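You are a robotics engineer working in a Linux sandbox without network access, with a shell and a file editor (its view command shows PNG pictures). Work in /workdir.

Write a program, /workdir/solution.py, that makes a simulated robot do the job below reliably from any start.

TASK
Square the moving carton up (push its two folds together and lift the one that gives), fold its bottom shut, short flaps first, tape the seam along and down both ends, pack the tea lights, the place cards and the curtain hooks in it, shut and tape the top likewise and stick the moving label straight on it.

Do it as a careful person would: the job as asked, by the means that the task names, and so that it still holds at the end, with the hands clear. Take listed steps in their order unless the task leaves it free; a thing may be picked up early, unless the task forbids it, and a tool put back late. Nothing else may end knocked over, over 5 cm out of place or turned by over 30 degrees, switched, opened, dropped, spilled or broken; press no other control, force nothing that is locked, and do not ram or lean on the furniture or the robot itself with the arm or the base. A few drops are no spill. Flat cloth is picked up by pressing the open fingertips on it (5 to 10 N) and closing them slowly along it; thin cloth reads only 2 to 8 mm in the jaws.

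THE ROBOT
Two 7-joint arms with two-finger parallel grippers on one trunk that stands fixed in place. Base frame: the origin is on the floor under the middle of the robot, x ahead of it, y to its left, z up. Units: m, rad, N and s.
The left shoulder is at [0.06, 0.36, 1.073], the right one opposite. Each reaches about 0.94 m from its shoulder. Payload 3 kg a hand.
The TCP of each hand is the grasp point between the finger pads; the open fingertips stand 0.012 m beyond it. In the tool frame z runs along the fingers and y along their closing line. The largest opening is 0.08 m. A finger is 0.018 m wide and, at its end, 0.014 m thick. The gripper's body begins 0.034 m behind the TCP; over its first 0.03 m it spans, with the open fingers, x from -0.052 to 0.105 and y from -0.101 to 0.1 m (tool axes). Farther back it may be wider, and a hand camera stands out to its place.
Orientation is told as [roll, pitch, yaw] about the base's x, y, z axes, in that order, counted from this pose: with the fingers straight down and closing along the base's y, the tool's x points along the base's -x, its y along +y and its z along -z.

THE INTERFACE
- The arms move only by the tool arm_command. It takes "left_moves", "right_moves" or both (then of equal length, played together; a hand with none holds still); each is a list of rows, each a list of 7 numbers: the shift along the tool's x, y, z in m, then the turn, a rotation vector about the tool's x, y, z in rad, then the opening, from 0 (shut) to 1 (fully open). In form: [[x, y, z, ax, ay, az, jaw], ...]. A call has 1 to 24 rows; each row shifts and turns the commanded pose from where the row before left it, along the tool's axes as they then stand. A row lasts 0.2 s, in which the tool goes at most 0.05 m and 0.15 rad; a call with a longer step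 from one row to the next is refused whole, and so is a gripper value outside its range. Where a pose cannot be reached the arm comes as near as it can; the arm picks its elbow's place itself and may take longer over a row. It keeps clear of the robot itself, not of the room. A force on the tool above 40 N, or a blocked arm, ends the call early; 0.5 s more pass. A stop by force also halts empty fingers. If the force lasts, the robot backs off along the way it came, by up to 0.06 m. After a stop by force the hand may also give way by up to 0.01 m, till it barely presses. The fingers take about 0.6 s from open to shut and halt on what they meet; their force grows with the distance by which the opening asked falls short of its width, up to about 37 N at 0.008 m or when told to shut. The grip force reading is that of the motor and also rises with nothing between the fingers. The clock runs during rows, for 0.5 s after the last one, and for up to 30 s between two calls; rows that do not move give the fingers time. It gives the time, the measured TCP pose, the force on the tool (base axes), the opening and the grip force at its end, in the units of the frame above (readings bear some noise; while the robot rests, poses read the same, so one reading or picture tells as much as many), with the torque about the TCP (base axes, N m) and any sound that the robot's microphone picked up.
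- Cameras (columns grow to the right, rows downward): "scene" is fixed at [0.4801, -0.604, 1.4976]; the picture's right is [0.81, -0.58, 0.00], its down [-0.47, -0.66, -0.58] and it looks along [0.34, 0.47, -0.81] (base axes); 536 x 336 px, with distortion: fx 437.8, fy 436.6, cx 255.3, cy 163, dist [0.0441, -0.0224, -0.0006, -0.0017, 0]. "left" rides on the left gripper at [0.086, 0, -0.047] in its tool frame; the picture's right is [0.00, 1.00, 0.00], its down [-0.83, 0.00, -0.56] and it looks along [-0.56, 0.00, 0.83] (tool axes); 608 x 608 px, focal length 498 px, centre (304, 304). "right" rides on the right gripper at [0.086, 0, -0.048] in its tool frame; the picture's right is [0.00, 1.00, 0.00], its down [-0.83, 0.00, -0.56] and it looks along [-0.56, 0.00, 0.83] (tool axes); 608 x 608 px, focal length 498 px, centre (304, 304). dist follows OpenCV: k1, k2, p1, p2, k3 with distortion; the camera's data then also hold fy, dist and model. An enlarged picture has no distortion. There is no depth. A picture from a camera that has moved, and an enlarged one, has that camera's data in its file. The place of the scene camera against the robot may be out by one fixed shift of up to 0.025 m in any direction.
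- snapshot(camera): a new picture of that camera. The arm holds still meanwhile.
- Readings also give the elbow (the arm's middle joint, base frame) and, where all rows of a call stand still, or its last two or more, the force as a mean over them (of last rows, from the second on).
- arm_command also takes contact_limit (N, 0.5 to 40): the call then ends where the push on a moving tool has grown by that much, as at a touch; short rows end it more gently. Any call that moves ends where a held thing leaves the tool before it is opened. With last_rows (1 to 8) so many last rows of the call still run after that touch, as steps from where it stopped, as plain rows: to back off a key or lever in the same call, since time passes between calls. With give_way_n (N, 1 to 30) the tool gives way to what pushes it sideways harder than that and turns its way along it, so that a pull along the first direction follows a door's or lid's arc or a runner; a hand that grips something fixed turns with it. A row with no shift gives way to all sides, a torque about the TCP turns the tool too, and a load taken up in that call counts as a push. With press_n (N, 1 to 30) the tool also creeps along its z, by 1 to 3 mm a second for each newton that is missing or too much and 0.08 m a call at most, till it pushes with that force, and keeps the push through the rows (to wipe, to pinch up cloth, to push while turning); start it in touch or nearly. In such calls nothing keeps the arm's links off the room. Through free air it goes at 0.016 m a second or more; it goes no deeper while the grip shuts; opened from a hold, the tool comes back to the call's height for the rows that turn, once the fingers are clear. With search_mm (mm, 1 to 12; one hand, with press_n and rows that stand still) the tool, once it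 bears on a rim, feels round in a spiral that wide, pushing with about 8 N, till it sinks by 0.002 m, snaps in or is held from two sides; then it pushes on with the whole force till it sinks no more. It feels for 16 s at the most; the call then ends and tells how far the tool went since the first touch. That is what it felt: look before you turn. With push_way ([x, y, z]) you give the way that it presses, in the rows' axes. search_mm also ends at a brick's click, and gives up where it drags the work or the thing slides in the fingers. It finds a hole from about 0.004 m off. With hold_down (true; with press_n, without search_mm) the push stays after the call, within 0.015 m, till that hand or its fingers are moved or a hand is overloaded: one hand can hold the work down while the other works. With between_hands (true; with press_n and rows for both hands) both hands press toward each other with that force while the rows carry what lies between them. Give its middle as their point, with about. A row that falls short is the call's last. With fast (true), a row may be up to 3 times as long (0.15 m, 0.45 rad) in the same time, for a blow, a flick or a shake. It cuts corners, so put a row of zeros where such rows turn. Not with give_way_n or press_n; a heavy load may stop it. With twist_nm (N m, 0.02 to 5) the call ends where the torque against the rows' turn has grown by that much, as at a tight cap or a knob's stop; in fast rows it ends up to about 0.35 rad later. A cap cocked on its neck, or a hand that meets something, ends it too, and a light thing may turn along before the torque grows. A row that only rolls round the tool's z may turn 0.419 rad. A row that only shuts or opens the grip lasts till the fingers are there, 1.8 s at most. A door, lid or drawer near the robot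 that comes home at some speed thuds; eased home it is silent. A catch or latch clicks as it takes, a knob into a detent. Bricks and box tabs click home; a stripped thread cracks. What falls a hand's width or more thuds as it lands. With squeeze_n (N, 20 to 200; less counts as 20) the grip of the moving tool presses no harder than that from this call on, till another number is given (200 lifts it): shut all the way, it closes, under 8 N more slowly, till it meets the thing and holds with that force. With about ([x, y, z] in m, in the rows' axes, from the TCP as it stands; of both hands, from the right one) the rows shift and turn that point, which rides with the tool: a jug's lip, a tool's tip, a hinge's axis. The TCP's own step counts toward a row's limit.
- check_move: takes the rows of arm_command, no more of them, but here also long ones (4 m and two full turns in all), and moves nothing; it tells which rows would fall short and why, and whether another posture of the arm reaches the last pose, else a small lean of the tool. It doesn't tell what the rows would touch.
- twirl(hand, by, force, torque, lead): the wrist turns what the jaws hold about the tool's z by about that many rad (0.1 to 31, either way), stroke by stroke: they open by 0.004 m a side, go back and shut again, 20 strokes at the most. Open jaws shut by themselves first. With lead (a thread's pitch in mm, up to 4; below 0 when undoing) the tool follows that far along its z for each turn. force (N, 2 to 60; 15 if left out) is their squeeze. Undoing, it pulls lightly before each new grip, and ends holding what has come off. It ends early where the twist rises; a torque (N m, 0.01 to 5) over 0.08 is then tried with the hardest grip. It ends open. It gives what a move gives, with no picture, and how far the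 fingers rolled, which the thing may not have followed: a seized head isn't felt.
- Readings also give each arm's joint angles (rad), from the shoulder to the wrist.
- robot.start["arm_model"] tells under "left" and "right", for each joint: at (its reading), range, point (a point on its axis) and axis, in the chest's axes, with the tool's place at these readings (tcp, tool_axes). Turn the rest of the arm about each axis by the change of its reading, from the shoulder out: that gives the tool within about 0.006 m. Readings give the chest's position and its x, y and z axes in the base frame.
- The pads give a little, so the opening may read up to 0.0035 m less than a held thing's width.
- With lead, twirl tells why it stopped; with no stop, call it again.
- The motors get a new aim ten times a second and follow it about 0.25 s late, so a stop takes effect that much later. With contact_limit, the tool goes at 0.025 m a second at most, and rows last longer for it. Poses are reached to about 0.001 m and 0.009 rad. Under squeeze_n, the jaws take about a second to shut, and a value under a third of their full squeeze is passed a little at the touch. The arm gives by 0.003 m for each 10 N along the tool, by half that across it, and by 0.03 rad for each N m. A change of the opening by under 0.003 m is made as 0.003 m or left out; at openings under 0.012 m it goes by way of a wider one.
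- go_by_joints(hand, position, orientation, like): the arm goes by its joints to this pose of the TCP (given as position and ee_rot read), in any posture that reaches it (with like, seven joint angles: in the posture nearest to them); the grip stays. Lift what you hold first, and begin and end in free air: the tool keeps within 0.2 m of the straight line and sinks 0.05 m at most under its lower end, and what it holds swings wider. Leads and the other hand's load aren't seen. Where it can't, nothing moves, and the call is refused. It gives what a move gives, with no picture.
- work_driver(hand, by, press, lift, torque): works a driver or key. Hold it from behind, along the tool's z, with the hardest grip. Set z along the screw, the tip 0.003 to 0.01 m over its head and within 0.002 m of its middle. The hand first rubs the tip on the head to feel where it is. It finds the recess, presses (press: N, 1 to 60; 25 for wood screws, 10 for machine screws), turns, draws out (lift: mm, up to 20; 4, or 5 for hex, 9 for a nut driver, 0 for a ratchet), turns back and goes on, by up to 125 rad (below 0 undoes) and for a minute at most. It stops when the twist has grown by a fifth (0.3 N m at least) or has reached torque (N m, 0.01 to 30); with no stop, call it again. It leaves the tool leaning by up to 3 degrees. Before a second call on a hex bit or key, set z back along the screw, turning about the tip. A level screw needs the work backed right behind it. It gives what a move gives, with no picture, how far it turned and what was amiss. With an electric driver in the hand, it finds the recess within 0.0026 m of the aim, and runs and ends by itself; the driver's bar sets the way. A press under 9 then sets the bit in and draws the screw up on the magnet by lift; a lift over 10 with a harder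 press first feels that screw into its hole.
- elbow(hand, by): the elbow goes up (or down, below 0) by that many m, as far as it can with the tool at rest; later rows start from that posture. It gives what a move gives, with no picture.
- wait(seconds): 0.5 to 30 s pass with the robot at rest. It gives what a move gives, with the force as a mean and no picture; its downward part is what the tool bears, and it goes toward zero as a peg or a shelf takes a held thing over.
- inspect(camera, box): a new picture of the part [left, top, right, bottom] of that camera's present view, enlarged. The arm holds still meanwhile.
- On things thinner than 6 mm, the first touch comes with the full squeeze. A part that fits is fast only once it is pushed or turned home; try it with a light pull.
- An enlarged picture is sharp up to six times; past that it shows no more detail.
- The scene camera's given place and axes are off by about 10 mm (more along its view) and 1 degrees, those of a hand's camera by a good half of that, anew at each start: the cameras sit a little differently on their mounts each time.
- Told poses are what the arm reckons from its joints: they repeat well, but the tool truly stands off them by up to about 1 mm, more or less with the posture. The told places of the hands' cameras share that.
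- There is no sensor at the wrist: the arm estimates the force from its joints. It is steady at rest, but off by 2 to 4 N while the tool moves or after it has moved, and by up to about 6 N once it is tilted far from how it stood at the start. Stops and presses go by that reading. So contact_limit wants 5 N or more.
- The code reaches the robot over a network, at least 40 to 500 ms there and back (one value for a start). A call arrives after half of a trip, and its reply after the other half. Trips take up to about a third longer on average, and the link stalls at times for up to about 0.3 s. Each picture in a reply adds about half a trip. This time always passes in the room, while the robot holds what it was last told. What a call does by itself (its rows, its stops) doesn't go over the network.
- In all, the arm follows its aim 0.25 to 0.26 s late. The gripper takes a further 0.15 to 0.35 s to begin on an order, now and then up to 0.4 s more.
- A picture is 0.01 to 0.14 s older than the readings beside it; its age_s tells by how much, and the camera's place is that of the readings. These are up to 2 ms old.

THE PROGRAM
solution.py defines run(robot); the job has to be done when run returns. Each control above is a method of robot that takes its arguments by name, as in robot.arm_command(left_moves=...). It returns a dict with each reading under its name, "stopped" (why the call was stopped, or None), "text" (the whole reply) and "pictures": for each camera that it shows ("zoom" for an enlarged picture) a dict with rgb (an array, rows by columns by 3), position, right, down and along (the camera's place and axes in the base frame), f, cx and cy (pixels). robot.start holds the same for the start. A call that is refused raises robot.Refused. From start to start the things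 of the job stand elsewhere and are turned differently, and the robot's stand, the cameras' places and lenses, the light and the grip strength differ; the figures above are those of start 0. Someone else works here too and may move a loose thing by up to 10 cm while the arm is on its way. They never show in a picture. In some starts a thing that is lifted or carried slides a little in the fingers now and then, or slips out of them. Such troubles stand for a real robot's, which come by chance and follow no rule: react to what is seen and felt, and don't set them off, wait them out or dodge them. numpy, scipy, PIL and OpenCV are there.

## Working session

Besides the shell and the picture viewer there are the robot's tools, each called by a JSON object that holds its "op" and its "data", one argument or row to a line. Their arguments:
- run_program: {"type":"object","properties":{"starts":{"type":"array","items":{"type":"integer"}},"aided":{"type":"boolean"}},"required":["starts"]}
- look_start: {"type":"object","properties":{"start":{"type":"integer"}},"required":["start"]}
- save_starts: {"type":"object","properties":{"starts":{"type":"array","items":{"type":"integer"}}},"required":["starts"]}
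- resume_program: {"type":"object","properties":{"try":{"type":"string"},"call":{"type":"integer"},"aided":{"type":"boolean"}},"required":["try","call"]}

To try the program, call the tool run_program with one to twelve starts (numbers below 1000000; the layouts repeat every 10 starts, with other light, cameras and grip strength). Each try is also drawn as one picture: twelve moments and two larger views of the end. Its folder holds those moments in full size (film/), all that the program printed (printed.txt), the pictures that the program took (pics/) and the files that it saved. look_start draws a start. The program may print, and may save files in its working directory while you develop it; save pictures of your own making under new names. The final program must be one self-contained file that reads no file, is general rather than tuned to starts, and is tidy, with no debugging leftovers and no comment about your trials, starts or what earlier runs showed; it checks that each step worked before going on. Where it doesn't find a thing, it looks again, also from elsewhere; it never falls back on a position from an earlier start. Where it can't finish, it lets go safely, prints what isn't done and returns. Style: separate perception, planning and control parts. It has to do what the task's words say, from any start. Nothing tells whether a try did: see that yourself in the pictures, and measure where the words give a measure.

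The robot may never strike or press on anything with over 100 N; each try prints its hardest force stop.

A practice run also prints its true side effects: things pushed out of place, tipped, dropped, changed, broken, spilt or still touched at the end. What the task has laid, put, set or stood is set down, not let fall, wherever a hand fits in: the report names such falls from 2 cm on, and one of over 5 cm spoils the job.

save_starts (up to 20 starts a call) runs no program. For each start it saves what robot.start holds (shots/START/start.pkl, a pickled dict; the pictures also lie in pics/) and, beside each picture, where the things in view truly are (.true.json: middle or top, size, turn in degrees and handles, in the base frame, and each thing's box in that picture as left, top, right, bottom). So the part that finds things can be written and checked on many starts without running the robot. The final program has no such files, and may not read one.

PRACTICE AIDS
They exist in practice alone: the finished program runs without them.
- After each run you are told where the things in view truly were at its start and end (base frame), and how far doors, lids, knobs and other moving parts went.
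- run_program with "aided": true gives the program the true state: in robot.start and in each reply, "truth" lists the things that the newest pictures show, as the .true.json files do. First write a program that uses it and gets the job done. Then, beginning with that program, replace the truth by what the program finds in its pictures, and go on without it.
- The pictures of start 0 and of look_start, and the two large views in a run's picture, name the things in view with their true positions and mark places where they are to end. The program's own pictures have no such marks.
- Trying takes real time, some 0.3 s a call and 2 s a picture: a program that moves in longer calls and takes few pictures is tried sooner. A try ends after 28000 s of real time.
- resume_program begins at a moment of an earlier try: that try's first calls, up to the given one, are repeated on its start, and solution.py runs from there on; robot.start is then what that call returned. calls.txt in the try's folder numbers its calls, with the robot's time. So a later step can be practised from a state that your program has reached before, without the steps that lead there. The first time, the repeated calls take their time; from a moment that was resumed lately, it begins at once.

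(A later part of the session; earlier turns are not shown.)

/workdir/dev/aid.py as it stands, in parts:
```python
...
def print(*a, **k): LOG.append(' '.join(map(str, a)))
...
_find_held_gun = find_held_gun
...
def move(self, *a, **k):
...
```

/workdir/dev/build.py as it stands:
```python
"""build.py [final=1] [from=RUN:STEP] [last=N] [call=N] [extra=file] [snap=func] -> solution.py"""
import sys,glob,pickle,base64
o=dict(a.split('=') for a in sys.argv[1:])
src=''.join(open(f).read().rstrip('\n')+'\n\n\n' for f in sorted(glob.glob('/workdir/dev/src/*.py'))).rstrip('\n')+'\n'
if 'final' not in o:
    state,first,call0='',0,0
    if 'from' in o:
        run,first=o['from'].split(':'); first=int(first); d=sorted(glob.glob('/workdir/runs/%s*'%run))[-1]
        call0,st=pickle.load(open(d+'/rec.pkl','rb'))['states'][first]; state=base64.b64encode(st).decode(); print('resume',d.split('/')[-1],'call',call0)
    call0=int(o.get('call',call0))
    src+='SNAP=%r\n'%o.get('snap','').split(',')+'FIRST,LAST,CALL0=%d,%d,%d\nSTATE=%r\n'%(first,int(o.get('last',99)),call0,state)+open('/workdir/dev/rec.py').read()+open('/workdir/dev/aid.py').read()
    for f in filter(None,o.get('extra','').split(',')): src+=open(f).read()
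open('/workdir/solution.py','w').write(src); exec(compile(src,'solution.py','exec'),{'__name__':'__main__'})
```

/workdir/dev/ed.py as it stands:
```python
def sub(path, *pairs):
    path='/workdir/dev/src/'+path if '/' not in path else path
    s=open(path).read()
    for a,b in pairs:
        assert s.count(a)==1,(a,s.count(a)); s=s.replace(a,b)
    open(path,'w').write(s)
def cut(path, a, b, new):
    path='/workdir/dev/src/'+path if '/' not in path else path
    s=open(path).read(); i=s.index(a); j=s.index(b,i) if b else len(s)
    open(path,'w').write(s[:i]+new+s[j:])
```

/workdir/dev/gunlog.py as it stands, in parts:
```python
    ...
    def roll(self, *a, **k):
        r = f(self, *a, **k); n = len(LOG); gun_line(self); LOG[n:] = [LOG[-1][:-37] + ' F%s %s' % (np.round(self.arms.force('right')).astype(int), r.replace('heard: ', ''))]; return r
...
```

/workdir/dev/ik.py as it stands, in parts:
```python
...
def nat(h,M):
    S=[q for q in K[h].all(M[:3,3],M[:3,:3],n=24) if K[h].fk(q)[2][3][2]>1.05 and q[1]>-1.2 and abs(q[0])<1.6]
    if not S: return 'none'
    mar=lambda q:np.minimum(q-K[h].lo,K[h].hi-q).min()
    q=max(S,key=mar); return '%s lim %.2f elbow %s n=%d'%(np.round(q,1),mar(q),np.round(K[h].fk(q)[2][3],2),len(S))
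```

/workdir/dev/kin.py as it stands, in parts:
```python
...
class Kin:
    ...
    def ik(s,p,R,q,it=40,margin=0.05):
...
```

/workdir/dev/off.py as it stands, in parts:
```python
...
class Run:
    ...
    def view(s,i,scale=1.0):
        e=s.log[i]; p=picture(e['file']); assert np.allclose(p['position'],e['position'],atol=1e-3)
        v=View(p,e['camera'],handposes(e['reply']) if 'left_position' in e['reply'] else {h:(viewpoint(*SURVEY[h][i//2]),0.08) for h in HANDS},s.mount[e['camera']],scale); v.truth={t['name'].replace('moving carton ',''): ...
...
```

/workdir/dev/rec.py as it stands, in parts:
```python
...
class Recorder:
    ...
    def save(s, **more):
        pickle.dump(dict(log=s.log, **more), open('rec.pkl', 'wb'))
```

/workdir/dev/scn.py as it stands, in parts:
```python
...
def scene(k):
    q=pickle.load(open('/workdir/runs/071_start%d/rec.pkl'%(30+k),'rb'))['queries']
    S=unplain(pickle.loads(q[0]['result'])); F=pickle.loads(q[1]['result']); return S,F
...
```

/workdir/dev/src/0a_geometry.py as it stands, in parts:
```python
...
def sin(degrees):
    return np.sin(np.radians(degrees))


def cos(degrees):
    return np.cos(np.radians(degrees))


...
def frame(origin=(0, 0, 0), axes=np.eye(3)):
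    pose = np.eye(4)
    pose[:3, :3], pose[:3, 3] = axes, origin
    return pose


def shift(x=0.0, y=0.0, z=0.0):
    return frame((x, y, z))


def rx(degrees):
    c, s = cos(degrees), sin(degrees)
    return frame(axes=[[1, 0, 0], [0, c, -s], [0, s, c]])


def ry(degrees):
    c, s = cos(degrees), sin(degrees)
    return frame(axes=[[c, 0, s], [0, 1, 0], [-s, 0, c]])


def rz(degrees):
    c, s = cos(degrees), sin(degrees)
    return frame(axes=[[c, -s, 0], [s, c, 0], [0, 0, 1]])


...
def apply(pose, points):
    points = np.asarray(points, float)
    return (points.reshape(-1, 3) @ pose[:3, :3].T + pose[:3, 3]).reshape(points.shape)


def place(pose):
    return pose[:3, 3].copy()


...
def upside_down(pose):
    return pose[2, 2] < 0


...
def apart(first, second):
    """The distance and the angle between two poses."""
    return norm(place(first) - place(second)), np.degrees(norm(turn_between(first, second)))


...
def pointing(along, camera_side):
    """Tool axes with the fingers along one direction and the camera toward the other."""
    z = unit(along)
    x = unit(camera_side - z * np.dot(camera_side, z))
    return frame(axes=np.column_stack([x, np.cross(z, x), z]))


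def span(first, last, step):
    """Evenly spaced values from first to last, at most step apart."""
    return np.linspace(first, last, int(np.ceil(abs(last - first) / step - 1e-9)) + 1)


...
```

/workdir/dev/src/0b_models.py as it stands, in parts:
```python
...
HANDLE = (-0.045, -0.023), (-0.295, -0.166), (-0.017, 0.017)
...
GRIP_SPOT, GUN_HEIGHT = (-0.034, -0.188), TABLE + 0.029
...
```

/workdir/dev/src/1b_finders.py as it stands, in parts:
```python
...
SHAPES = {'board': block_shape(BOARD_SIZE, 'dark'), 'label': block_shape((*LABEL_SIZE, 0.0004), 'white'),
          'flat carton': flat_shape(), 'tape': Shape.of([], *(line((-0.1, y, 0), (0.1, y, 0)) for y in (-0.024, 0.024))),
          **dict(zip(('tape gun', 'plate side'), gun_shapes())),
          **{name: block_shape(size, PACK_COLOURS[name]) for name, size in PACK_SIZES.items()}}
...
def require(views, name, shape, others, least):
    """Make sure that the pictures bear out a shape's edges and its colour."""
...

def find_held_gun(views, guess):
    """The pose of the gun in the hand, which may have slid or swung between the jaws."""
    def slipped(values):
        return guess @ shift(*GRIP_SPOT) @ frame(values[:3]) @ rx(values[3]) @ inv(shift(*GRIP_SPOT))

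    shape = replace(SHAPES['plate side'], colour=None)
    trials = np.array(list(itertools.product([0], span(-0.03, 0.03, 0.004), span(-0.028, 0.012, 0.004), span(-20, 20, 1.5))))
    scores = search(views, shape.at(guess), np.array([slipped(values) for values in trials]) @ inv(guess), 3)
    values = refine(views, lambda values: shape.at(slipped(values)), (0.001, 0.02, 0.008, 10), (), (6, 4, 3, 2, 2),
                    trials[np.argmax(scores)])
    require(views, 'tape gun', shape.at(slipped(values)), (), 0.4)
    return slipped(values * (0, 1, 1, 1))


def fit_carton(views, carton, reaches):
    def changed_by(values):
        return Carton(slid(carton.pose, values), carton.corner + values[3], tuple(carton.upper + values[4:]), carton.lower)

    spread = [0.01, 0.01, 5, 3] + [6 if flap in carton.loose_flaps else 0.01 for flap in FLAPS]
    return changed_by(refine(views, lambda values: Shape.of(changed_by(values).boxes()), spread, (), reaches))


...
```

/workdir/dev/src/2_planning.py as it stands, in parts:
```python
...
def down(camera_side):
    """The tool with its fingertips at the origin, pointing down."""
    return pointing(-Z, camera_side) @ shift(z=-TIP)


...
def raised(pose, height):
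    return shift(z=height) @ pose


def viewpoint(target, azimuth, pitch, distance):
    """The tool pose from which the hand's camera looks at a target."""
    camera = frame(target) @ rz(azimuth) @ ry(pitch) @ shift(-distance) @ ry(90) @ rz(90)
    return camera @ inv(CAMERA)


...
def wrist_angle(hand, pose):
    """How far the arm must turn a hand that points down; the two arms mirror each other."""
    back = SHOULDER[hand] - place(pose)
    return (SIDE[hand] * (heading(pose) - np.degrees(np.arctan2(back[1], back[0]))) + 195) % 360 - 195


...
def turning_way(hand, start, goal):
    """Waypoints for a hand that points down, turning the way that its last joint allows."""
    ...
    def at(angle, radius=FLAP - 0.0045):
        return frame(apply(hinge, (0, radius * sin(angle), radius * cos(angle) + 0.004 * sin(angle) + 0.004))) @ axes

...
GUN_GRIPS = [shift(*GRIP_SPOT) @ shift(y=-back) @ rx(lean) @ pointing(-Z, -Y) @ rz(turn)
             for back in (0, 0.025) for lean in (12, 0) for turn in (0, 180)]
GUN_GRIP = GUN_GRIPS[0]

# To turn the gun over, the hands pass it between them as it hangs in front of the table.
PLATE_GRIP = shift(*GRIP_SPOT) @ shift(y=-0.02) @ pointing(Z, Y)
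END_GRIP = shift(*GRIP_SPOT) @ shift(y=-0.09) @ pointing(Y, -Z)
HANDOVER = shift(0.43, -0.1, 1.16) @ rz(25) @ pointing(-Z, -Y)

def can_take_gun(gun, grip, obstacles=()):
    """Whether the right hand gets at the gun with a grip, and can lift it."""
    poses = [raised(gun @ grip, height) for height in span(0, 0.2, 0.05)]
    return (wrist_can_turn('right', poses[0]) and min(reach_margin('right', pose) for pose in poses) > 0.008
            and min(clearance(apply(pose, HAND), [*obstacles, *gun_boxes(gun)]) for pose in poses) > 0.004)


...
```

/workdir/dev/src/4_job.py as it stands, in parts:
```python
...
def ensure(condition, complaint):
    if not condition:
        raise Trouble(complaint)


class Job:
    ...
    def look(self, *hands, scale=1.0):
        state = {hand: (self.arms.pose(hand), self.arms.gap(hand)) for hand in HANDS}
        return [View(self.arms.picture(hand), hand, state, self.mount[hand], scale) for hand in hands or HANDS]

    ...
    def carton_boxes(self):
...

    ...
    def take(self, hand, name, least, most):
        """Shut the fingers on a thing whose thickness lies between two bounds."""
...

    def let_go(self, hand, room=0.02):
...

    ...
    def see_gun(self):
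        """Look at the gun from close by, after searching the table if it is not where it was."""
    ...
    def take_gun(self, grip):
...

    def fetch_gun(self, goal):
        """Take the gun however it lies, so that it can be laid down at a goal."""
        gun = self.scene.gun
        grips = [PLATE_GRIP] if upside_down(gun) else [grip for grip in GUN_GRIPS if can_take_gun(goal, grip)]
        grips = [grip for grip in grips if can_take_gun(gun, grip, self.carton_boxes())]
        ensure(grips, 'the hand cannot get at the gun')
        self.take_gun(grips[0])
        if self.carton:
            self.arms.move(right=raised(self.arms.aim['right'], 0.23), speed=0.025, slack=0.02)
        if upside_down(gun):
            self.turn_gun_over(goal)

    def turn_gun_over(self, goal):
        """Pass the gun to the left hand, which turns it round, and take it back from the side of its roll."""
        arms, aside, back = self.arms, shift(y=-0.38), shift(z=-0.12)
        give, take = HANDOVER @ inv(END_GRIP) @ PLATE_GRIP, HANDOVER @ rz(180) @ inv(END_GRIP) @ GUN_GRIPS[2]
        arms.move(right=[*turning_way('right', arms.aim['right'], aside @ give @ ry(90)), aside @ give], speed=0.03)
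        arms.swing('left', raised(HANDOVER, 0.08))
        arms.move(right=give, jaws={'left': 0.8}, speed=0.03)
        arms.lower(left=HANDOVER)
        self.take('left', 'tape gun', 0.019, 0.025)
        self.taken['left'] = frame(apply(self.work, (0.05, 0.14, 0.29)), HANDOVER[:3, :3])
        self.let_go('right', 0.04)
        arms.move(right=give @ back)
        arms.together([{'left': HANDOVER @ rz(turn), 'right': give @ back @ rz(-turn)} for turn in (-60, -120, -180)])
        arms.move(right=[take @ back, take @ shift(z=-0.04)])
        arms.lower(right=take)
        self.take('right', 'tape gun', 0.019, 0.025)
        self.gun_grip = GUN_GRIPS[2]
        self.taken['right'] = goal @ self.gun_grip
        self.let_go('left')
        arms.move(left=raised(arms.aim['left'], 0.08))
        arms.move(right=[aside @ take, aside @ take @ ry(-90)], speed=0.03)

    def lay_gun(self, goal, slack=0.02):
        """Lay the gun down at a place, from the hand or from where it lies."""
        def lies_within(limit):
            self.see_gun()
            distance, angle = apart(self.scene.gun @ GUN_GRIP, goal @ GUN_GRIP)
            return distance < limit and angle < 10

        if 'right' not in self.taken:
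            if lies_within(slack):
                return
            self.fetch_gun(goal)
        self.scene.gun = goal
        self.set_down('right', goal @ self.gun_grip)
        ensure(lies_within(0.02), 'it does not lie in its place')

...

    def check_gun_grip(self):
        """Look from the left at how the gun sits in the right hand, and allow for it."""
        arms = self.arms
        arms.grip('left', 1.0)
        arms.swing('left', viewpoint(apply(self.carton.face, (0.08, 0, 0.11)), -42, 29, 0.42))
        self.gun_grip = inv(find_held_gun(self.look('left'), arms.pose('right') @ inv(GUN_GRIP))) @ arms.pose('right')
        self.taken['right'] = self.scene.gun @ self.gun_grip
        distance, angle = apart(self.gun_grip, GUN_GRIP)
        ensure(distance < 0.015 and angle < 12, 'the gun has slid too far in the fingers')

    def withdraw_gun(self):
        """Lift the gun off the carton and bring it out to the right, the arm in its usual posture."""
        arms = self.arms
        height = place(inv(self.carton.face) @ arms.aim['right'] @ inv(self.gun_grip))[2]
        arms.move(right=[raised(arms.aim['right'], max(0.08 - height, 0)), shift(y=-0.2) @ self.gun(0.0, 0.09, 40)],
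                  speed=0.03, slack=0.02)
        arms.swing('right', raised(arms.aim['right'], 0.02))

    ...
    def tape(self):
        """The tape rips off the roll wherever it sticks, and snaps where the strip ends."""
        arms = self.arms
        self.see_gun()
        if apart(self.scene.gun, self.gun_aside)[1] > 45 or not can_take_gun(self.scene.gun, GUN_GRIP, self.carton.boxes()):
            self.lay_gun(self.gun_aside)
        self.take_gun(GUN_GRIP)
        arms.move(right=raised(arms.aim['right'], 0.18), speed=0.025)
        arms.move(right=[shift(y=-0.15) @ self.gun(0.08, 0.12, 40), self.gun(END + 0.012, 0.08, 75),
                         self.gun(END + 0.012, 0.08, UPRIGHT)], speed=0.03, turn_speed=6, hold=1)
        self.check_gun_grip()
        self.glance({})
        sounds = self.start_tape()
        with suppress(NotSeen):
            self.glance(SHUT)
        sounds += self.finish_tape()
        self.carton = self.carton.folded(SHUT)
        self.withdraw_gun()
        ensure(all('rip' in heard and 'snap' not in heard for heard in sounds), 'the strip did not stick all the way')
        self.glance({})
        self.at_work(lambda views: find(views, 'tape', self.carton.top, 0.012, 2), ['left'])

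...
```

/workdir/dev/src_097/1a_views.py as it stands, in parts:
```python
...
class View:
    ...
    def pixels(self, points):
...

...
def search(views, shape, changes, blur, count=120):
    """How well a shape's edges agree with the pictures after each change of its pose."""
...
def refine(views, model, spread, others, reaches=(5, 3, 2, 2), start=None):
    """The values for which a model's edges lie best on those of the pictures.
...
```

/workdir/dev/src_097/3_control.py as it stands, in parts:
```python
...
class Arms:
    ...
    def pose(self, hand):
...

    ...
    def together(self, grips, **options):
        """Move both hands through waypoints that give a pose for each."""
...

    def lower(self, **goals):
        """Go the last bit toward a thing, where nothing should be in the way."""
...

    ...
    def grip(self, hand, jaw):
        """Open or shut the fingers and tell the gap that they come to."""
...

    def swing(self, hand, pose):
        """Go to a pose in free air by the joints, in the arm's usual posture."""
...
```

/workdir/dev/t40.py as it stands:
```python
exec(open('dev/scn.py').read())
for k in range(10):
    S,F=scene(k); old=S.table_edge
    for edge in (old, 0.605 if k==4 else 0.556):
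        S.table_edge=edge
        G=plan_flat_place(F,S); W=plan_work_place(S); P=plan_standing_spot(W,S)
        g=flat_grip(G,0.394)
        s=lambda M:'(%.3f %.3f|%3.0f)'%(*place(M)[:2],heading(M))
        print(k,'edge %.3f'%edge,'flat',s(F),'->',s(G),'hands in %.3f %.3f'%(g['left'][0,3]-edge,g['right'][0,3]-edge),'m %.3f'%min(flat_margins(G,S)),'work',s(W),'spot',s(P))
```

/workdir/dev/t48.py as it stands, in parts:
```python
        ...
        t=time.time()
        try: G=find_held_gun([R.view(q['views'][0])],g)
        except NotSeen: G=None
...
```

```bash
cd /workdir && export OMP_NUM_THREADS=1 OPENBLAS_NUM_THREADS=1 && python3 - <<'E'
exec(open('dev/ed.py').read())
cut('1b_finders.py','def find_held_gun','def fit_carton','''def find_held_gun(views, hand, grip):
    """The pose of the gun in the hand; it may have slid or swung between the jaws since it was taken with a grip."""
    def slipped(values):
        return hand @ frame(values[:3]) @ ry(values[3]) @ inv(grip)

    guess = hand @ inv(grip)
    shape = replace(SHAPES['tape gun' if apply(inv(guess), views[0].eye)[2] > 0 else 'plate side'], colour=None)
    trials = np.array(list(itertools.product(span(-0.03, 0.03, 0.004), [0], span(-0.012, 0.028, 0.004), span(-39, 39, 1.5))))
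    scores = search(views, shape.at(guess), np.array([slipped(values) for values in trials]) @ inv(guess), 3)
    values = refine(views, lambda values: shape.at(slipped(values)), (0.02, 0.001, 0.008, 10), (), (6, 4, 3, 2, 2),
                    trials[np.argmax(scores)])
    require(views, 'tape gun', shape.at(slipped(values)), (), 0.4)
    return slipped(values * (1, 0, 1, 1))


''')
sub('dev/t48.py',("find_held_gun([R.view(q['views'][0])],g)","find_held_gun([R.view(q['views'][0])],g@GUN_GRIP,GUN_GRIP)"))
sub('dev/aid.py',("def find_held_gun(views, guess):\n    G = None; T = None\n    try: G = _find_held_gun(views, guess)","def find_held_gun(views, hand, grip):\n    G = None; T = None; guess = hand @ inv(grip)\n    try: G = _find_held_gun(views, hand, grip)"))
cut('4_job.py','    def turn_gun_over','    def lay_gun','''    def see_held_gun(self, *lookout):
        """Look from the left at how the gun sits in the right hand, and allow for it."""
        arms, first_grip = self.arms, self.gun_grip
        arms.grip('left', 1.0)
        arms.swing('left', viewpoint(*lookout))
        self.gun_grip = inv(find_held_gun(self.look('left'), arms.pose('right'), first_grip)) @ arms.pose('right')
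        self.taken['right'] = self.scene.gun @ self.gun_grip

    def turn_gun_over(self, goal):
        """Bring the gun in front of the table and take it anew from the side of its roll."""
        arms, aside, hanging = self.arms, shift(y=-0.38), HANDOVER @ inv(END_GRIP)
        waiting = aside @ hanging @ PLATE_GRIP
        arms.move(right=[*turning_way('right', arms.aim['right'], waiting @ ry(90)), waiting], speed=0.03)
        try:
            self.see_held_gun(apply(aside @ hanging, (-0.04, -0.15, 0)), -80, 25, 0.45)
            self.pass_gun(hanging @ self.gun_grip, HANDOVER @ rz(180) @ inv(END_GRIP) @ GUN_GRIPS[2])
            self.gun_grip = GUN_GRIPS[2]
            self.taken['right'] = goal @ self.gun_grip
        finally:
            arms.move(left=raised(arms.aim['left'], 0.08))
            waiting = shift(y=min(waiting[1, 3] - arms.aim['right'][1, 3], 0)) @ arms.aim['right']
            arms.move(right=[waiting, waiting @ ry(-90 * np.sign(waiting[2, 0]))], speed=0.03)

    def pass_gun(self, give, take):
        """The left hand takes the hanging gun by the end of its handle, turns it round and gives it back."""
        arms, back = self.arms, shift(z=-0.12)
        arms.swing('left', raised(HANDOVER, 0.08))
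        arms.move(right=give, speed=0.03)
        arms.lower(left=HANDOVER)
        self.take('left', 'tape gun', 0.019, 0.025)
        self.taken['left'] = frame(apply(self.work, (0.05, 0.14, 0.29)), HANDOVER[:3, :3])
        self.let_go('right', 0.04)
        arms.move(right=give @ back)
        arms.together([{'left': HANDOVER @ rz(-turn), 'right': give @ back @ rz(turn)} for turn in (60, 120, 180)])
        arms.move(right=[take @ back, take @ shift(z=-0.04)])
        arms.lower(right=take)
        self.take('right', 'tape gun', 0.019, 0.025)
        self.let_go('left')

''')
cut('4_job.py','    def check_gun_grip','    def withdraw_gun','')
sub('4_job.py',("        self.check_gun_grip()\n","""        self.see_held_gun(apply(self.carton.face, (0.08, 0, 0.11)), -42, 29, 0.42)
        distance, angle = apart(self.gun_grip, GUN_GRIP)
        ensure(distance < 0.015 and angle < 12, 'the gun has slid too far in the fingers')
"""))
sub('2_planning.py',("PLATE_GRIP = shift(*GRIP_SPOT) @ shift(y=-0.02)","PLATE_GRIP = shift(*GRIP_SPOT) @ shift(y=-0.014)"))
E
python3 dev/t48.py 096 097 099; python3 - <<'E'
exec(open('dev/ik.py').read())
h=shift(y=-0.38)@HANDOVER@inv(END_GRIP)
for a in ((-80,25,0.45),(-80,35,0.45),(-90,30,0.45),(-70,30,0.42)):
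    M=viewpoint(apply(h,(-0.04,-0.15,0)),*a); print(a,place(M).round(2),nat('left',M))
E
```

```text
096_start53 new [ 0.4 -1.8] -0.1 old [ 0.4 -1.8] -0.1 true [-0.2 -1.8] 0.0 0.3s
096_start53 new [-0.7 -0.2] 0.0 old [-0.7 -0.2] 0.0 true [-0.2 -1.6] -0.2 0.3s
096_start82 new [ -7.3 -23.4] -0.4 old None true [ -6.3 -24.2] -0.3 0.3s
096_start84 new [ 0.3 -0.4] 0.2 old [ 0.3 -0.4] 0.2 true [ 0.5 -0.8] 0.1 0.3s
096_start84 new [0.9 0.2] 0.3 old [0.9 0.1] 0.3 true [ 1.1 -0.9] 0.1 0.3s
096_start85 new [-2.2 -1. ] -0.0 old [-2.2 -1. ] -0.0 true [-1.6 -0.8] 0.1 0.3s
096_start85 new [-1.9 -0.9] 0.1 old [-1.9 -0.9] 0.1 true [-1.9 -0.4] 0.3 0.3s
096_start88 new [-2.1 -0.1] -0.2 old [-2.1 -0.1] -0.2 true [-1.1 -0.4] 0.1 0.3s
096_start88 new [-1.9  1.6] 0.3 old [-1.9  1.6] 0.3 true [-1.4 -0.1] 0.2 0.3s
096_start89 new [0.7 0.4] 0.1 old [0.7 0.4] 0.1 true [ 0.6 -0.3] -0.3 0.3s
096_start89 new [ 0.1 -1.1] -0.2 old [ 0.  -1.1] -0.2 true [ 0.4 -0.1] -0.1 0.3s
096_start96 new [-0.6  2.1] 0.5 old [-0.6  2.2] 0.5 true [-1.2  1.6] 0.5 0.3s
096_start96 new [0. 1.] 0.2 old [0. 1.] 0.2 true [-1.   0.1] 0.2 0.3s
096_start97 new [-1.   1.7] 0.3 old [-1.   1.7] 0.3 true [-0.5  0.8] 0.4 0.3s
096_start97 new [-0.9 -0.7] -0.1 old [-1.  -0.7] -0.1 true [-0.3 -0.8] 0.2 0.3s
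097_start82 new [ -6.9 -21.7] -0.2 old [ -6.8 -21.7] -0.2 true [ -6.1 -23.6] -0.4 0.3s
097_start82 new [-3.6  0.9] 0.1 old [-3.6  0.9] 0.1 true [-2.3 -0.7] -0.1 0.3s
099_start78 new [ -0.9 -18.9] -5.9 old [ -0.9 -18.9] -5.9 true [ -1.2 -21.5] -6.4 0.3s
(-80, 25, 0.45) [ 0.37 -0.18  1.23] [-0.2 -0.2  1.1  1.9  0.6  0.9 -0.7] lim 1.11 elbow [0.04 0.28 1.39] n=19
(-80, 35, 0.45) [ 0.38 -0.22  1.28] [ 0.3  0.1  0.8  1.5  0.   1.2 -0.3] lim 1.40 elbow [0.14 0.27 1.38] n=20
(-90, 30, 0.45) [ 0.42 -0.19  1.25] [ 1.3  0.1 -0.4  1.6  0.4  1.1 -0.8] lim 1.44 elbow [0.12 0.26 1.38] n=18
(-70, 30, 0.42) [ 0.33 -0.23  1.24] [ 1.3  0.  -0.2  1.8  0.1  0.9 -0.1] lim 1.28 elbow [0.1  0.28 1.39] n=18
```

```bash
cd /workdir && python3 - <<'E'
exec(open('dev/ed.py').read())
sub('4_job.py',("ensure(distance < 0.015 and angle < 12,","ensure(distance < 0.015 and angle < 4 + 2 * self.failures,"))
E
python3 dev/build.py from=085_start78:8 call=146 last=10
```

```text
resume 085_start78 call 138
```

{"op": "resume_program", "data": {
  "try": "085_start78",
  "call": 146,
  "aided": true
}}

```text
start 78: the program ran to its end; ended at 913 s after 226 calls; force stops 0; side effects: none; picture: runs/102_start78/film.png
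truly, at the start (base frame, m): moving carton middle [0.71, -0.219, 0.742], turned -95.0 degrees; tea lights middle [0.635, 0.021, 0.77], turned -7.0 degrees; moving carton inside top [0.666, -0.215, 0.823], turned -95.0 degrees; place cards middle [0.614, 0.14, 0.764], turned -93.0 degrees; curtain hooks middle [0.699, 0.136, 0.766], turned -84.0 degrees; moving label middle [0.83, 0.088, 0.824], turned -89.0 degrees; moving carton front bottom flap middle [0.619, -0.211, 0.742], turned to 0.0 degrees (shut 90.0, open 0.0); moving carton left bottom flap middle [0.626, -0.181, 0.748], turned to 0.0 degrees (shut 90.0, open 0.0); moving carton back bottom flap middle [0.606, -0.37, 0.751], turned to 0.0 degrees (shut 90.0, open 0.0); moving carton left wall middle [0.713, -0.188, 0.748], turned to 2.0 degrees (shut 90.0, open 0.0); moving carton back wall middle [0.697, -0.378, 0.751], turned to 178.0 degrees (shut 90.0, open 0.0); moving carton left top flap middle [0.8, -0.196, 0.748], turned to 0.0 degrees (shut 90.0, open 0.0); moving carton front top flap middle [0.801, -0.226, 0.742], turned to 0.0 degrees (shut 90.0, open 0.0); moving carton back top flap middle [0.788, -0.386, 0.751], turned to 0.0 degrees (shut 90.0, open 0.0); black felt board middle [0.749, 0.097, 0.744], turned -89.0 degrees; label feeder middle [0.856, 0.088, 0.786], turned -89.0 degrees
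truly, at the end (base frame, m): moving carton middle [0.658, -0.118, 0.871], turned 172.0 degrees; tea lights middle [0.635, 0.021, 0.77], turned -7.0 degrees; place cards middle [0.614, 0.14, 0.764], turned -93.0 degrees; curtain hooks middle [0.699, 0.136, 0.766], turned -84.0 degrees; moving label middle [0.83, 0.088, 0.824], turned -89.0 degrees; red tape gun middle [0.576, -0.435, 0.767], turned 37.0 degrees; moving carton back wall middle [0.629, -0.279, 0.871], turned to 92.2 degrees (shut 90.0, open 0.0); moving carton back bottom flap middle [0.633, -0.248, 0.948], turned to 49.7 degrees (shut 90.0, open 0.0); moving carton right bottom flap middle [0.573, -0.19, 0.919], turned to 88.7 degrees (shut 90.0, open 0.0); moving carton back top flap middle [0.629, -0.279, 0.78], turned to 0.7 degrees (shut 90.0, open 0.0); moving carton right wall middle [0.532, -0.183, 0.871], turned to 87.8 degrees (shut 90.0, open 0.0); moving carton left bottom flap middle [0.714, -0.207, 0.919], turned to 88.8 degrees (shut 90.0, open 0.0); moving carton right top flap middle [0.533, -0.183, 0.784], turned to -0.0 degrees (shut 90.0, open 0.0); moving carton front bottom flap middle [0.653, -0.15, 0.947], turned to 52.6 degrees (shut 90.0, open 0.0); moving carton front top flap middle [0.658, -0.119, 0.78], turned to 1.2 degrees (shut 90.0, open 0.0)
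truly, parts that move: moving carton front bottom flap turns from 90 (shut) to 0 (open) degrees: 0 at the start, 0 to 52.7 on the way, 52.6 at the end; moving carton left bottom flap turns from 90 (shut) to 0 (open) degrees: 0 at the start, 0 to 88.8 on the way, 88.8 at the end; moving carton back bottom flap turns from 90 (shut) to 0 (open) degrees: 0 at the start, 0 to 49.8 on the way, 49.7 at the end; moving carton left wall turns from 90 (shut) to 0 (open) degrees: 2 at the start, 2 to 87.8 on the way, 87.8 at the end; moving carton back wall turns from 90 (shut) to 0 (open) degrees: 178 at the start, 92.2 to 178 on the way, 92.2 at the end; moving carton left top flap turns from 90 (shut) to 0 (open) degrees: 0 at the start, 0 to 0 on the way, 0 at the end; moving carton front top flap turns from 90 (shut) to 0 (open) degrees: 0 at the start, 0 to 1.2 on the way, 1.2 at the end; moving carton back top flap turns from 90 (shut) to 0 (open) degrees: 0 at the start, 0 to 0.9 on the way, 0.7 at the end
FAILED | Could not tape the bottom: the left hand fell short by 0.058 m and 0 degrees | Could not tape the bottom: the left hand fell short by 0.056 m and 0 degrees | Could not tape the bottom: the left hand fell short by 0.069 m and 0 degrees | Could not tape the bottom: the left hand fell short by 0.061 m and 0 degrees | Could not tape the bottom: the left hand fell short by 0.059 m and 0 degrees
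```

```bash
cd /workdir && head -40 runs/102_start78/log.txt | cut -c1-260; grep -n "pass_gun\|def turn_gun" solution.py
```

```text
== 8 tape the bottom (call 146, 371 s)
  tape gun p0 r0.12 s0.02 NOTSEEN err (87 -221 -33.7)
  tape gun p1,2,3 r0.40 s0.43 NOTSEEN err (44 -97 60.0)
  tape gun p1,2,3 r0.40 s0.59 moved (-142 50 -59.4) err (-98 -47 0.6)
  tape gun p4 r0.12 s0.51 moved (0 -1 0.6) err (-98 -48 1.2)
  tape gun p5 r0.12 s0.56 moved (0 0 -0.8) err (-98 -48 0.3)
   #164 take:1595  gap 0.0220 
  held gun p6 s0.81 [  0.  -25.5 100.5] 28.6 true [  0.  -24.1 101.2] 28.9
   !! #174 the left hand fell short by 0.058 m and 0 degrees ['_require_arrival:1377', 'lower:1385', 'pass_gun:1818'] [-0.2  0.9  1.8  1.5 -0.9  1.8 -2.8] [-1.5  0.7  1.9  2.4  0.6  1.  -1.9]
Could not tape the bottom: the left hand fell short by 0.058 m and 0 degrees
  carton p7,8 s0.60 (0.641 -0.200 0.871|-8) moved (-7 23 -6.4) c87 [86 86 52 49] err (-2 -0 -0.0) c-1 [-2, -2, -1, 0] tilt 90
  tape gun p9 r0.12 s0.54 moved (-1 3 0.8) err (-97 -49 0.1)
  tape gun p10 r0.12 s0.49 moved (0 -0 0.8) err (-97 -49 0.9)
   #201 take:1595  gap 0.0220 
  held gun p11 s0.81 [  0.  -25.9 102.8] 29.0 true [  0.  -24.6 102.4] 29.1
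   !! #211 the left hand fell short by 0.056 m and 0 degrees ['_require_arrival:1377', 'lower:1385', 'pass_gun:1818'] [-0.2  0.9  1.8  1.5 -0.9  1.8 -2.8] [-1.5  0.7  1.9  2.4  0.5  1.  -1.9]
   #214 turn_gun_over:1811  r F[ 0  2 -8] e[1 0 0] 
Could not tape the bottom: the left hand fell short by 0.056 m and 0 degrees
   #215 recover:1525  r F[ 0  2 -7] e[ 1  0 -1] 
   #216 recover:1526  r F[ 0  1 -7] e[ 1  0 -1] 
   #217 recover:1530  r F[ 0  1 -7] e[ 1  0 -1] 
   #218 recover:1530  r F[ 0  2 -7] e[ 1  0 -1] 
   #221 set_down:1606  r F[ 2 -2 -7] e[ 0  0 -1] 
  carton p12,13 s0.60 (0.641 -0.199 0.871|-8) moved (0 1 -0.3) c87 [86 86 52 49] err (-3 0 -0.3) c-1 [-2, -2, 0, 0] tilt 90
  tape gun p14 r0.12 s0.55 moved (-2 2 0.8) err (-96 -50 0.7)
  tape gun p15 r0.12 s0.51 moved (0 -0 0.6) err (-96 -50 1.3)
   #238 take:1595  gap 0.0220 
   #240 fetch_gun:1786  r F[ 1  2 -7] e[ 0  1 -1] 
  held gun p16 s0.72 [ -0.  -26.5 101.4] 28.7 true [ -0.  -23.5  99.8] 28.6
   !! #248 the left hand fell short by 0.069 m and 0 degrees ['_require_arrival:1377', 'lower:1385', 'pass_gun:1818'] [-0.2  0.9  1.9  1.5 -0.9  1.9 -2.8] [-1.5  0.6  1.9  2.4  0.6  1.  -1.9]
Could not tape the bottom: the left hand fell short by 0.069 m and 0 degrees
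   #258 set_down:1606  r F[ 3 -2 -5] e[1 0 0] 
  carton p17,18 s0.62 (0.641 -0.199 0.871|-8) moved (-0 -0 -0.1) c87 [86 86 52 50] err (-3 0 -0.4) c-1 [-2, -2, 0, 0] tilt 90
  tape gun p19 r0.12 s0.56 moved (-1 2 0.8) err (-96 -51 1.1)
  tape gun p20 r0.12 s0.50 moved (-0 -1 0.7) err (-96 -51 1.8)
   #275 take:1595  gap 0.0220 
   #277 fetch_gun:1786  r F[ 2  1 -6] e[-1  0 -1] 
  held gun p21 s0.74 [  0.  -25.  102.7] 28.9 true [  0.  -23.7 101.9] 29.0
   !! #285 the left hand fell short by 0.061 m and 0 degrees ['_require_arrival:1377', 'lower:1385', 'pass_gun:1818'] [-0.2  0.9  1.8  1.5 -0.9  1.8 -2.8] [-1.6  0.6  1.9  2.4  0.6  1.  -1.9]
Could not tape the bottom: the left hand fell short by 0.061 m and 0 degrees
1798:    def turn_gun_over(self, goal):
1805:            self.pass_gun(hanging @ self.gun_grip, HANDOVER @ rz(180) @ inv(END_GRIP) @ GUN_GRIPS[2])
1813:    def pass_gun(self, give, take):
```

```bash
cd /workdir && export OMP_NUM_THREADS=1 OPENBLAS_NUM_THREADS=1 && cp -r dev/src dev/src_102 && python3 - <<'E'
exec(open('dev/scn.py').read())
R=Run('102_start78')
ims=[R.view(i).rgb for i in (1,2,3)]
from PIL import Image
Image.fromarray(np.hstack(ims)).resize((1368,456)).save('v/a.png')
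v=R.view(1)
for y in (-0.7,-0.8,-0.9): print(y, v.pixels(np.array([[0.6,y,0.74],[0.8,y,0.74]])).round()*0.75)
E
python3 dev/t40.py 2>&1 | cut -c1-220 | head -24
```

```text
-0.7 [[174.   158.25]
 [180.75 278.25]]
-0.8 [[103.5 157.5]
 [120.  277.5]]
-0.9 [[ 32.25 156.75]
 [ 59.25 276.75]]
0 edge 0.571 flat (0.732 -0.207| -4) -> (0.722 -0.227| -4) hands in 0.166 0.137 m 0.007 work (0.660 -0.220| -5) spot (0.660 -0.260|  0)
0 edge 0.556 flat (0.732 -0.207| -4) -> (0.722 -0.227| -4) hands in 0.181 0.152 m 0.007 work (0.660 -0.220| -5) spot (0.660 -0.260|  0)
1 edge 0.583 flat (0.732 -0.220| -3) -> (0.672 -0.320| -3) hands in 0.100 0.078 m 0.002 work (0.670 -0.170| -5) spot (0.670 -0.280|  0)
1 edge 0.556 flat (0.732 -0.220| -3) -> (0.672 -0.320| -3) hands in 0.127 0.105 m 0.002 work (0.660 -0.220| -5) spot (0.660 -0.280|  0)
2 edge 0.565 flat (0.755 -0.310|  0) -> (0.635 -0.400|  5) hands in 0.052 0.088 m -0.000 work (0.650 -0.240| -5) spot (0.650 -0.360|  0)
2 edge 0.556 flat (0.755 -0.310|  0) -> (0.615 -0.400|  0) hands in 0.059 0.059 m -0.000 work (0.650 -0.240| -5) spot (0.650 -0.360|  0)
3 edge 0.584 flat (0.724 -0.256|  7) -> (0.714 -0.296|  7) hands in 0.104 0.155 m 0.001 work (0.670 -0.170| -5) spot (0.670 -0.250|  0)
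3 edge 0.556 flat (0.724 -0.256|  7) -> (0.714 -0.296|  7) hands in 0.132 0.183 m 0.001 work (0.660 -0.220| -5) spot (0.660 -0.250|  0)
4 edge 0.612 flat (0.791 -0.355| -4) -> (0.651 -0.385|  6) hands in 0.018 0.061 m -0.003 work (0.680 -0.270| -2) spot (0.680 -0.380|  5)
4 edge 0.605 flat (0.791 -0.355| -4) -> (0.651 -0.385|  6) hands in 0.025 0.068 m -0.003 work (0.670 -0.280| -2) spot (0.670 -0.390|  5)
5 edge 0.592 flat (0.736 -0.159| 11) -> (0.766 -0.179|  1) hands in 0.171 0.178 m 0.004 work (0.680 -0.150| -5) spot (0.680 -0.220|  0)
5 edge 0.556 flat (0.736 -0.159| 11) -> (0.766 -0.179|  1) hands in 0.207 0.214 m 0.004 work (0.660 -0.220| -5) spot (0.660 -0.220|  0)
6 edge 0.579 flat (0.748 -0.225| 23) -> (0.698 -0.315|  8) hands in 0.090 0.148 m -0.000 work (0.670 -0.180| -5) spot (0.670 -0.280|  0)
6 edge 0.556 flat (0.748 -0.225| 23) -> (0.698 -0.315|  8) hands in 0.113 0.171 m -0.000 work (0.660 -0.220| -5) spot (0.660 -0.280|  0)
7 edge 0.570 flat (0.722 -0.317| -8) -> (0.642 -0.397|  7) hands in 0.047 0.097 m -0.000 work (0.660 -0.240| -5) spot (0.660 -0.370|  0)
7 edge 0.556 flat (0.722 -0.317| -8) -> (0.622 -0.397|  2) hands in 0.059 0.073 m 0.001 work (0.640 -0.260| -5) spot (0.640 -0.370|  0)
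8 edge 0.549 flat (0.703 -0.299| -5) -> (0.693 -0.279| -5) hands in 0.162 0.126 m 0.002 work (0.650 -0.220| -2) spot (0.650 -0.310|  0)
8 edge 0.556 flat (0.703 -0.299| -5) -> (0.693 -0.279| -5) hands in 0.155 0.119 m 0.002 work (0.650 -0.220| -2) spot (0.650 -0.310|  0)
9 edge 0.568 flat (0.726 -0.211|  1) -> (0.746 -0.231|  1) hands in 0.175 0.182 m 0.000 work (0.660 -0.220| -5) spot (0.660 -0.280|  0)
9 edge 0.556 flat (0.726 -0.211|  1) -> (0.746 -0.231|  1) hands in 0.187 0.194 m 0.000 work (0.660 -0.220| -5) spot (0.660 -0.280|  0)
```

View /workdir/v/a.png

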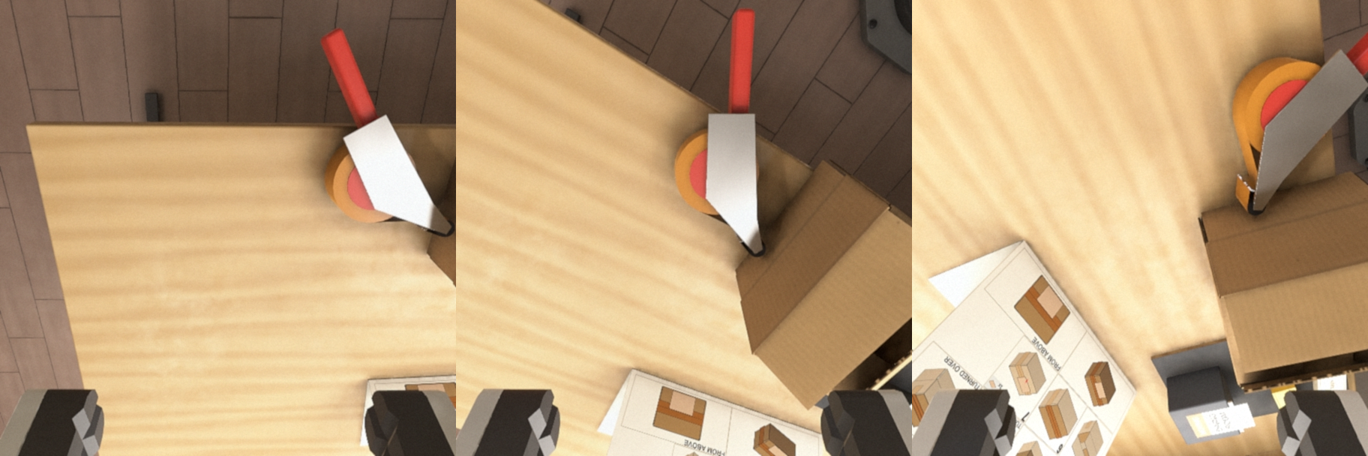

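```bash
cd /workdir && export OMP_NUM_THREADS=1 OPENBLAS_NUM_THREADS=1 && python3 - <<'E'
exec(open('dev/ed.py').read())
cut('1b_finders.py','def find_held_gun','def fit_carton','''def find_held_gun(views, hand, grip):
    """The pose of the gun in the hand; it may have slid or swung between the jaws since it was taken with a grip."""
    def slipped(values):
        return hand @ frame(values[:3]) @ ry(values[3]) @ inv(grip)

    shape, guess = replace(SHAPES['plate side'], colour=None), hand @ inv(grip)
    trials = np.array(list(itertools.product(span(-0.03, 0.03, 0.004), [0], span(-0.012, 0.028, 0.004), span(-21, 21, 1.5))))
    scores = search(views, shape.at(guess), np.array([slipped(values) for values in trials]) @ inv(guess), 3)
    values = refine(views, lambda values: shape.at(slipped(values)), (0.02, 0.001, 0.008, 10), (), (6, 4, 3, 2, 2),
                    trials[np.argmax(scores)])
    require(views, 'tape gun', shape.at(slipped(values)), (), 0.4)
    return slipped(values * (1, 0, 1, 1))


''')
cut('2_planning.py','# To turn the gun over','def can_take_gun','''# Grips on the tail of a gun that lies upside down.
TAIL_GRIPS = [shift(GRIP_SPOT[0], HANDLE[1][0] + 0.018) @ pointing(Z, side * Y) for side in (1, -1)]
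HANGING = 0.33


def laying_over(gun, grip):
    """The way of a hand from which the gun hangs by its tail: it swings through and comes to lie on its other side."""
    def tail(ahead, height, lean):
        return gun @ shift(0, ahead, height) @ frame(place(grip)) @ rx(lean) @ frame(axes=grip[:3, :3]) @ ry(180)

    swing = [tail(0.2, HANGING, lean) for lean in (0, -35, 35)]
    return swing, [tail(0.2 * (1 - cos(share)), HANGING * sin(share), 35 * sin(share)) for share in span(90, 0, 10)]


''')
cut('4_job.py','    def fetch_gun','    def lay_gun','''    def take_gun_somehow(self, grips):
        grips = [grip for grip in grips if can_take_gun(self.scene.gun, grip, self.carton_boxes())]
        ensure(grips, 'the hand cannot get at the gun')
        self.take_gun(grips[0])

    def turn_gun_over(self):
        """Lift the gun by its tail, so that it swings between the fingers, and lay it down the other way up."""
        arms = self.arms
        self.take_gun_somehow(TAIL_GRIPS)
        arms.move(right=raised(self.taken['right'], HANGING), speed=0.015)
        self.scene.gun = shift(self.scene.table_edge + 0.22, self.work[1, 3] - 0.3, GUN_HEIGHT) @ rz(-45)
        swing, descent = laying_over(self.scene.gun, self.gun_grip)
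        self.taken['right'] = descent[-1]
        arms.move(right=[*turning_way('right', arms.aim['right'], swing[0]), *swing], speed=0.02, turn_speed=5)
        arms.move(right=descent, speed=0.01, hold=1)
        self.let_go('right')
        arms.move(right=raised(descent[-1], 0.2))
        self.see_gun()
        ensure(not upside_down(self.scene.gun), 'the gun still lies upside down')

''')
sub('4_job.py',("""            self.fetch_gun(goal)
""","""            if upside_down(self.scene.gun):
                self.turn_gun_over()
            self.take_gun_somehow([grip for grip in GUN_GRIPS if can_take_gun(goal, grip)])
            if self.carton:
                self.arms.move(right=raised(self.taken['right'], 0.25), speed=0.025, slack=0.02)
"""),
("""        self.see_held_gun(apply(self.carton.face, (0.08, 0, 0.11)), -42, 29, 0.42)
        distance, angle = apart(self.gun_grip, GUN_GRIP)
        ensure(distance < 0.015 and angle < 4 + 2 * self.failures, 'the gun has slid too far in the fingers')
""","        self.check_gun_grip()\n"),
("    def withdraw_gun(self):",'''    def check_gun_grip(self):
        """Look from the left at how the gun sits in the right hand, and allow for it."""
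        arms = self.arms
        arms.grip('left', 1.0)
        arms.swing('left', viewpoint(apply(self.carton.face, (0.08, 0, 0.11)), -42, 29, 0.42))
        self.gun_grip = inv(find_held_gun(self.look('left'), arms.pose('right'), GUN_GRIP)) @ arms.pose('right')
        self.taken['right'] = self.scene.gun @ self.gun_grip
        distance, angle = apart(self.gun_grip, GUN_GRIP)
        ensure(distance < 0.015 and angle < 4 + 2 * self.failures, 'the gun has slid too far in the fingers')

    def withdraw_gun(self):'''))
E
python3 dev/build.py from=085_start78:8 call=146 last=10; python3 - <<'E'
exec(open('dev/ik.py').read())
for e,wy in ((0.556,-0.22),(0.61,-0.28)):
  G=shift(e+0.22,wy-0.3,GUN_HEIGHT)@rz(-45)
  for g in TAIL_GRIPS:
    s,d=laying_over(G,g)
    for M in s+[d[4],d[-1]]: print(place(M).round(2),M[:3,2].round(2),round(wrist_angle('right',M)),nat('right',M))
    print()
E
```

```text
resume 085_start78 call 138
[ 0.7  -0.55  1.1 ] [ 0.  0. -1.] -62 [-0.3  0.4 -0.   1.5  0.   1.3 -1.1] lim 1.38 elbow [ 0.24 -0.41  1.34] n=19
[ 0.7  -0.55  1.1 ] [-0.41 -0.41 -0.82] -62 [ 0.1  0.7 -0.4  1.1 -0.3  1.7 -1. ] lim 1.00 elbow [ 0.32 -0.36  1.27] n=14
[ 0.7  -0.55  1.1 ] [ 0.41  0.41 -0.82] -62 [ 0.4  0.4 -1.   1.8  1.   1.2 -1.7] lim 1.28 elbow [ 0.24 -0.35  1.35] n=13
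[ 0.61 -0.64  1.02] [ 0.32  0.32 -0.89] -72 [ 0.3  0.4 -1.   1.9  0.9  1.1 -1.9] lim 1.10 elbow [ 0.23 -0.37  1.35] n=15
[ 0.56 -0.69  0.77] [ 0.  0. -1.] -79 [-0.3  0.7 -0.3  2.   0.4  0.5 -1.6] lim 1.04 elbow [ 0.3  -0.45  1.27] n=17

[ 0.7  -0.55  1.1 ] [-0. -0. -1.] 118 [ 0.6  0.6 -1.2  1.5  0.6  1.4  1.7] lim 0.34 elbow [ 0.28 -0.31  1.31] n=14
[ 0.7  -0.55  1.1 ] [-0.41 -0.41 -0.82] 118 [ 0.5  1.  -1.3  1.1  0.4  1.8  1.8] lim 0.30 elbow [ 0.34 -0.29  1.22] n=11
[ 0.7  -0.55  1.1 ] [ 0.41  0.41 -0.82] 118 [ 0.5  0.4 -1.1  1.8  1.1  1.2  1.4] lim 0.65 elbow [ 0.24 -0.34  1.34] n=14
[ 0.61 -0.64  1.02] [ 0.32  0.32 -0.89] 108 [ 0.5  0.5 -1.2  1.9  1.   1.2  1.2] lim 0.89 elbow [ 0.26 -0.34  1.33] n=14
[ 0.56 -0.69  0.77] [-0. -0. -1.] 101 [ 0.2  0.9 -0.8  1.9  1.   0.8  1.2] lim 0.81 elbow [ 0.35 -0.36  1.22] n=14

[ 0.75 -0.61  1.1 ] [ 0.  0. -1.] -65 [-0.3  0.6 -0.1  1.1  0.1  1.4 -1.2] lim 0.96 elbow [ 0.3  -0.44  1.28] n=19
[ 0.75 -0.61  1.1 ] [-0.41 -0.41 -0.82] -65 none
[ 0.75 -0.61  1.1 ] [ 0.41  0.41 -0.82] -65 [-0.5  0.5  0.   1.4  0.6  1.1 -1.5] lim 1.25 elbow [ 0.25 -0.46  1.32] n=12
[ 0.66 -0.7   1.02] [ 0.32  0.32 -0.89] -75 [-0.6  0.4 -0.   1.6  0.5  1.1 -1.7] lim 1.28 elbow [ 0.23 -0.48  1.32] n=13
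[ 0.61 -0.75  0.77] [ 0.  0. -1.] -80 [-0.6  0.8  0.   1.7 -0.   0.7 -1.4] lim 0.91 elbow [ 0.29 -0.53  1.23] n=17

[ 0.75 -0.61  1.1 ] [-0. -0. -1.] 115 [ 0.2  0.9 -1.1  1.   0.7  1.6  1.7] lim 0.36 elbow [ 0.34 -0.37  1.24] n=14
[ 0.75 -0.61  1.1 ] [-0.41 -0.41 -0.82] 115 none
[ 0.75 -0.61  1.1 ] [ 0.41  0.41 -0.82] 115 [ 0.2  0.7 -1.   1.4  1.2  1.4  1.4] lim 0.63 elbow [ 0.3  -0.38  1.29] n=14
[ 0.66 -0.7   1.02] [ 0.32  0.32 -0.89] 105 [ 0.1  0.7 -1.   1.6  1.   1.3  1.2] lim 0.83 elbow [ 0.3  -0.4   1.29] n=14
[ 0.61 -0.75  0.77] [-0. -0. -1.] 100 [-0.1  0.9 -0.6  1.6  0.7  0.8  1.3] lim 0.73 elbow [ 0.35 -0.44  1.2 ] n=14
```

```bash
cd /workdir && python3 - <<'E'
exec(open('dev/ed.py').read())
sub('2_planning.py',("swing = [tail(0.2, HANGING, lean) for lean in (0, -35, 35)]","swing = [tail(0.08, HANGING, 0), tail(0.08, HANGING, -35), tail(0.2, HANGING, 35)]"))
E
python3 dev/build.py from=085_start78:8 call=146 last=10 snap=turn_gun_over
```

```text
resume 085_start78 call 138
```

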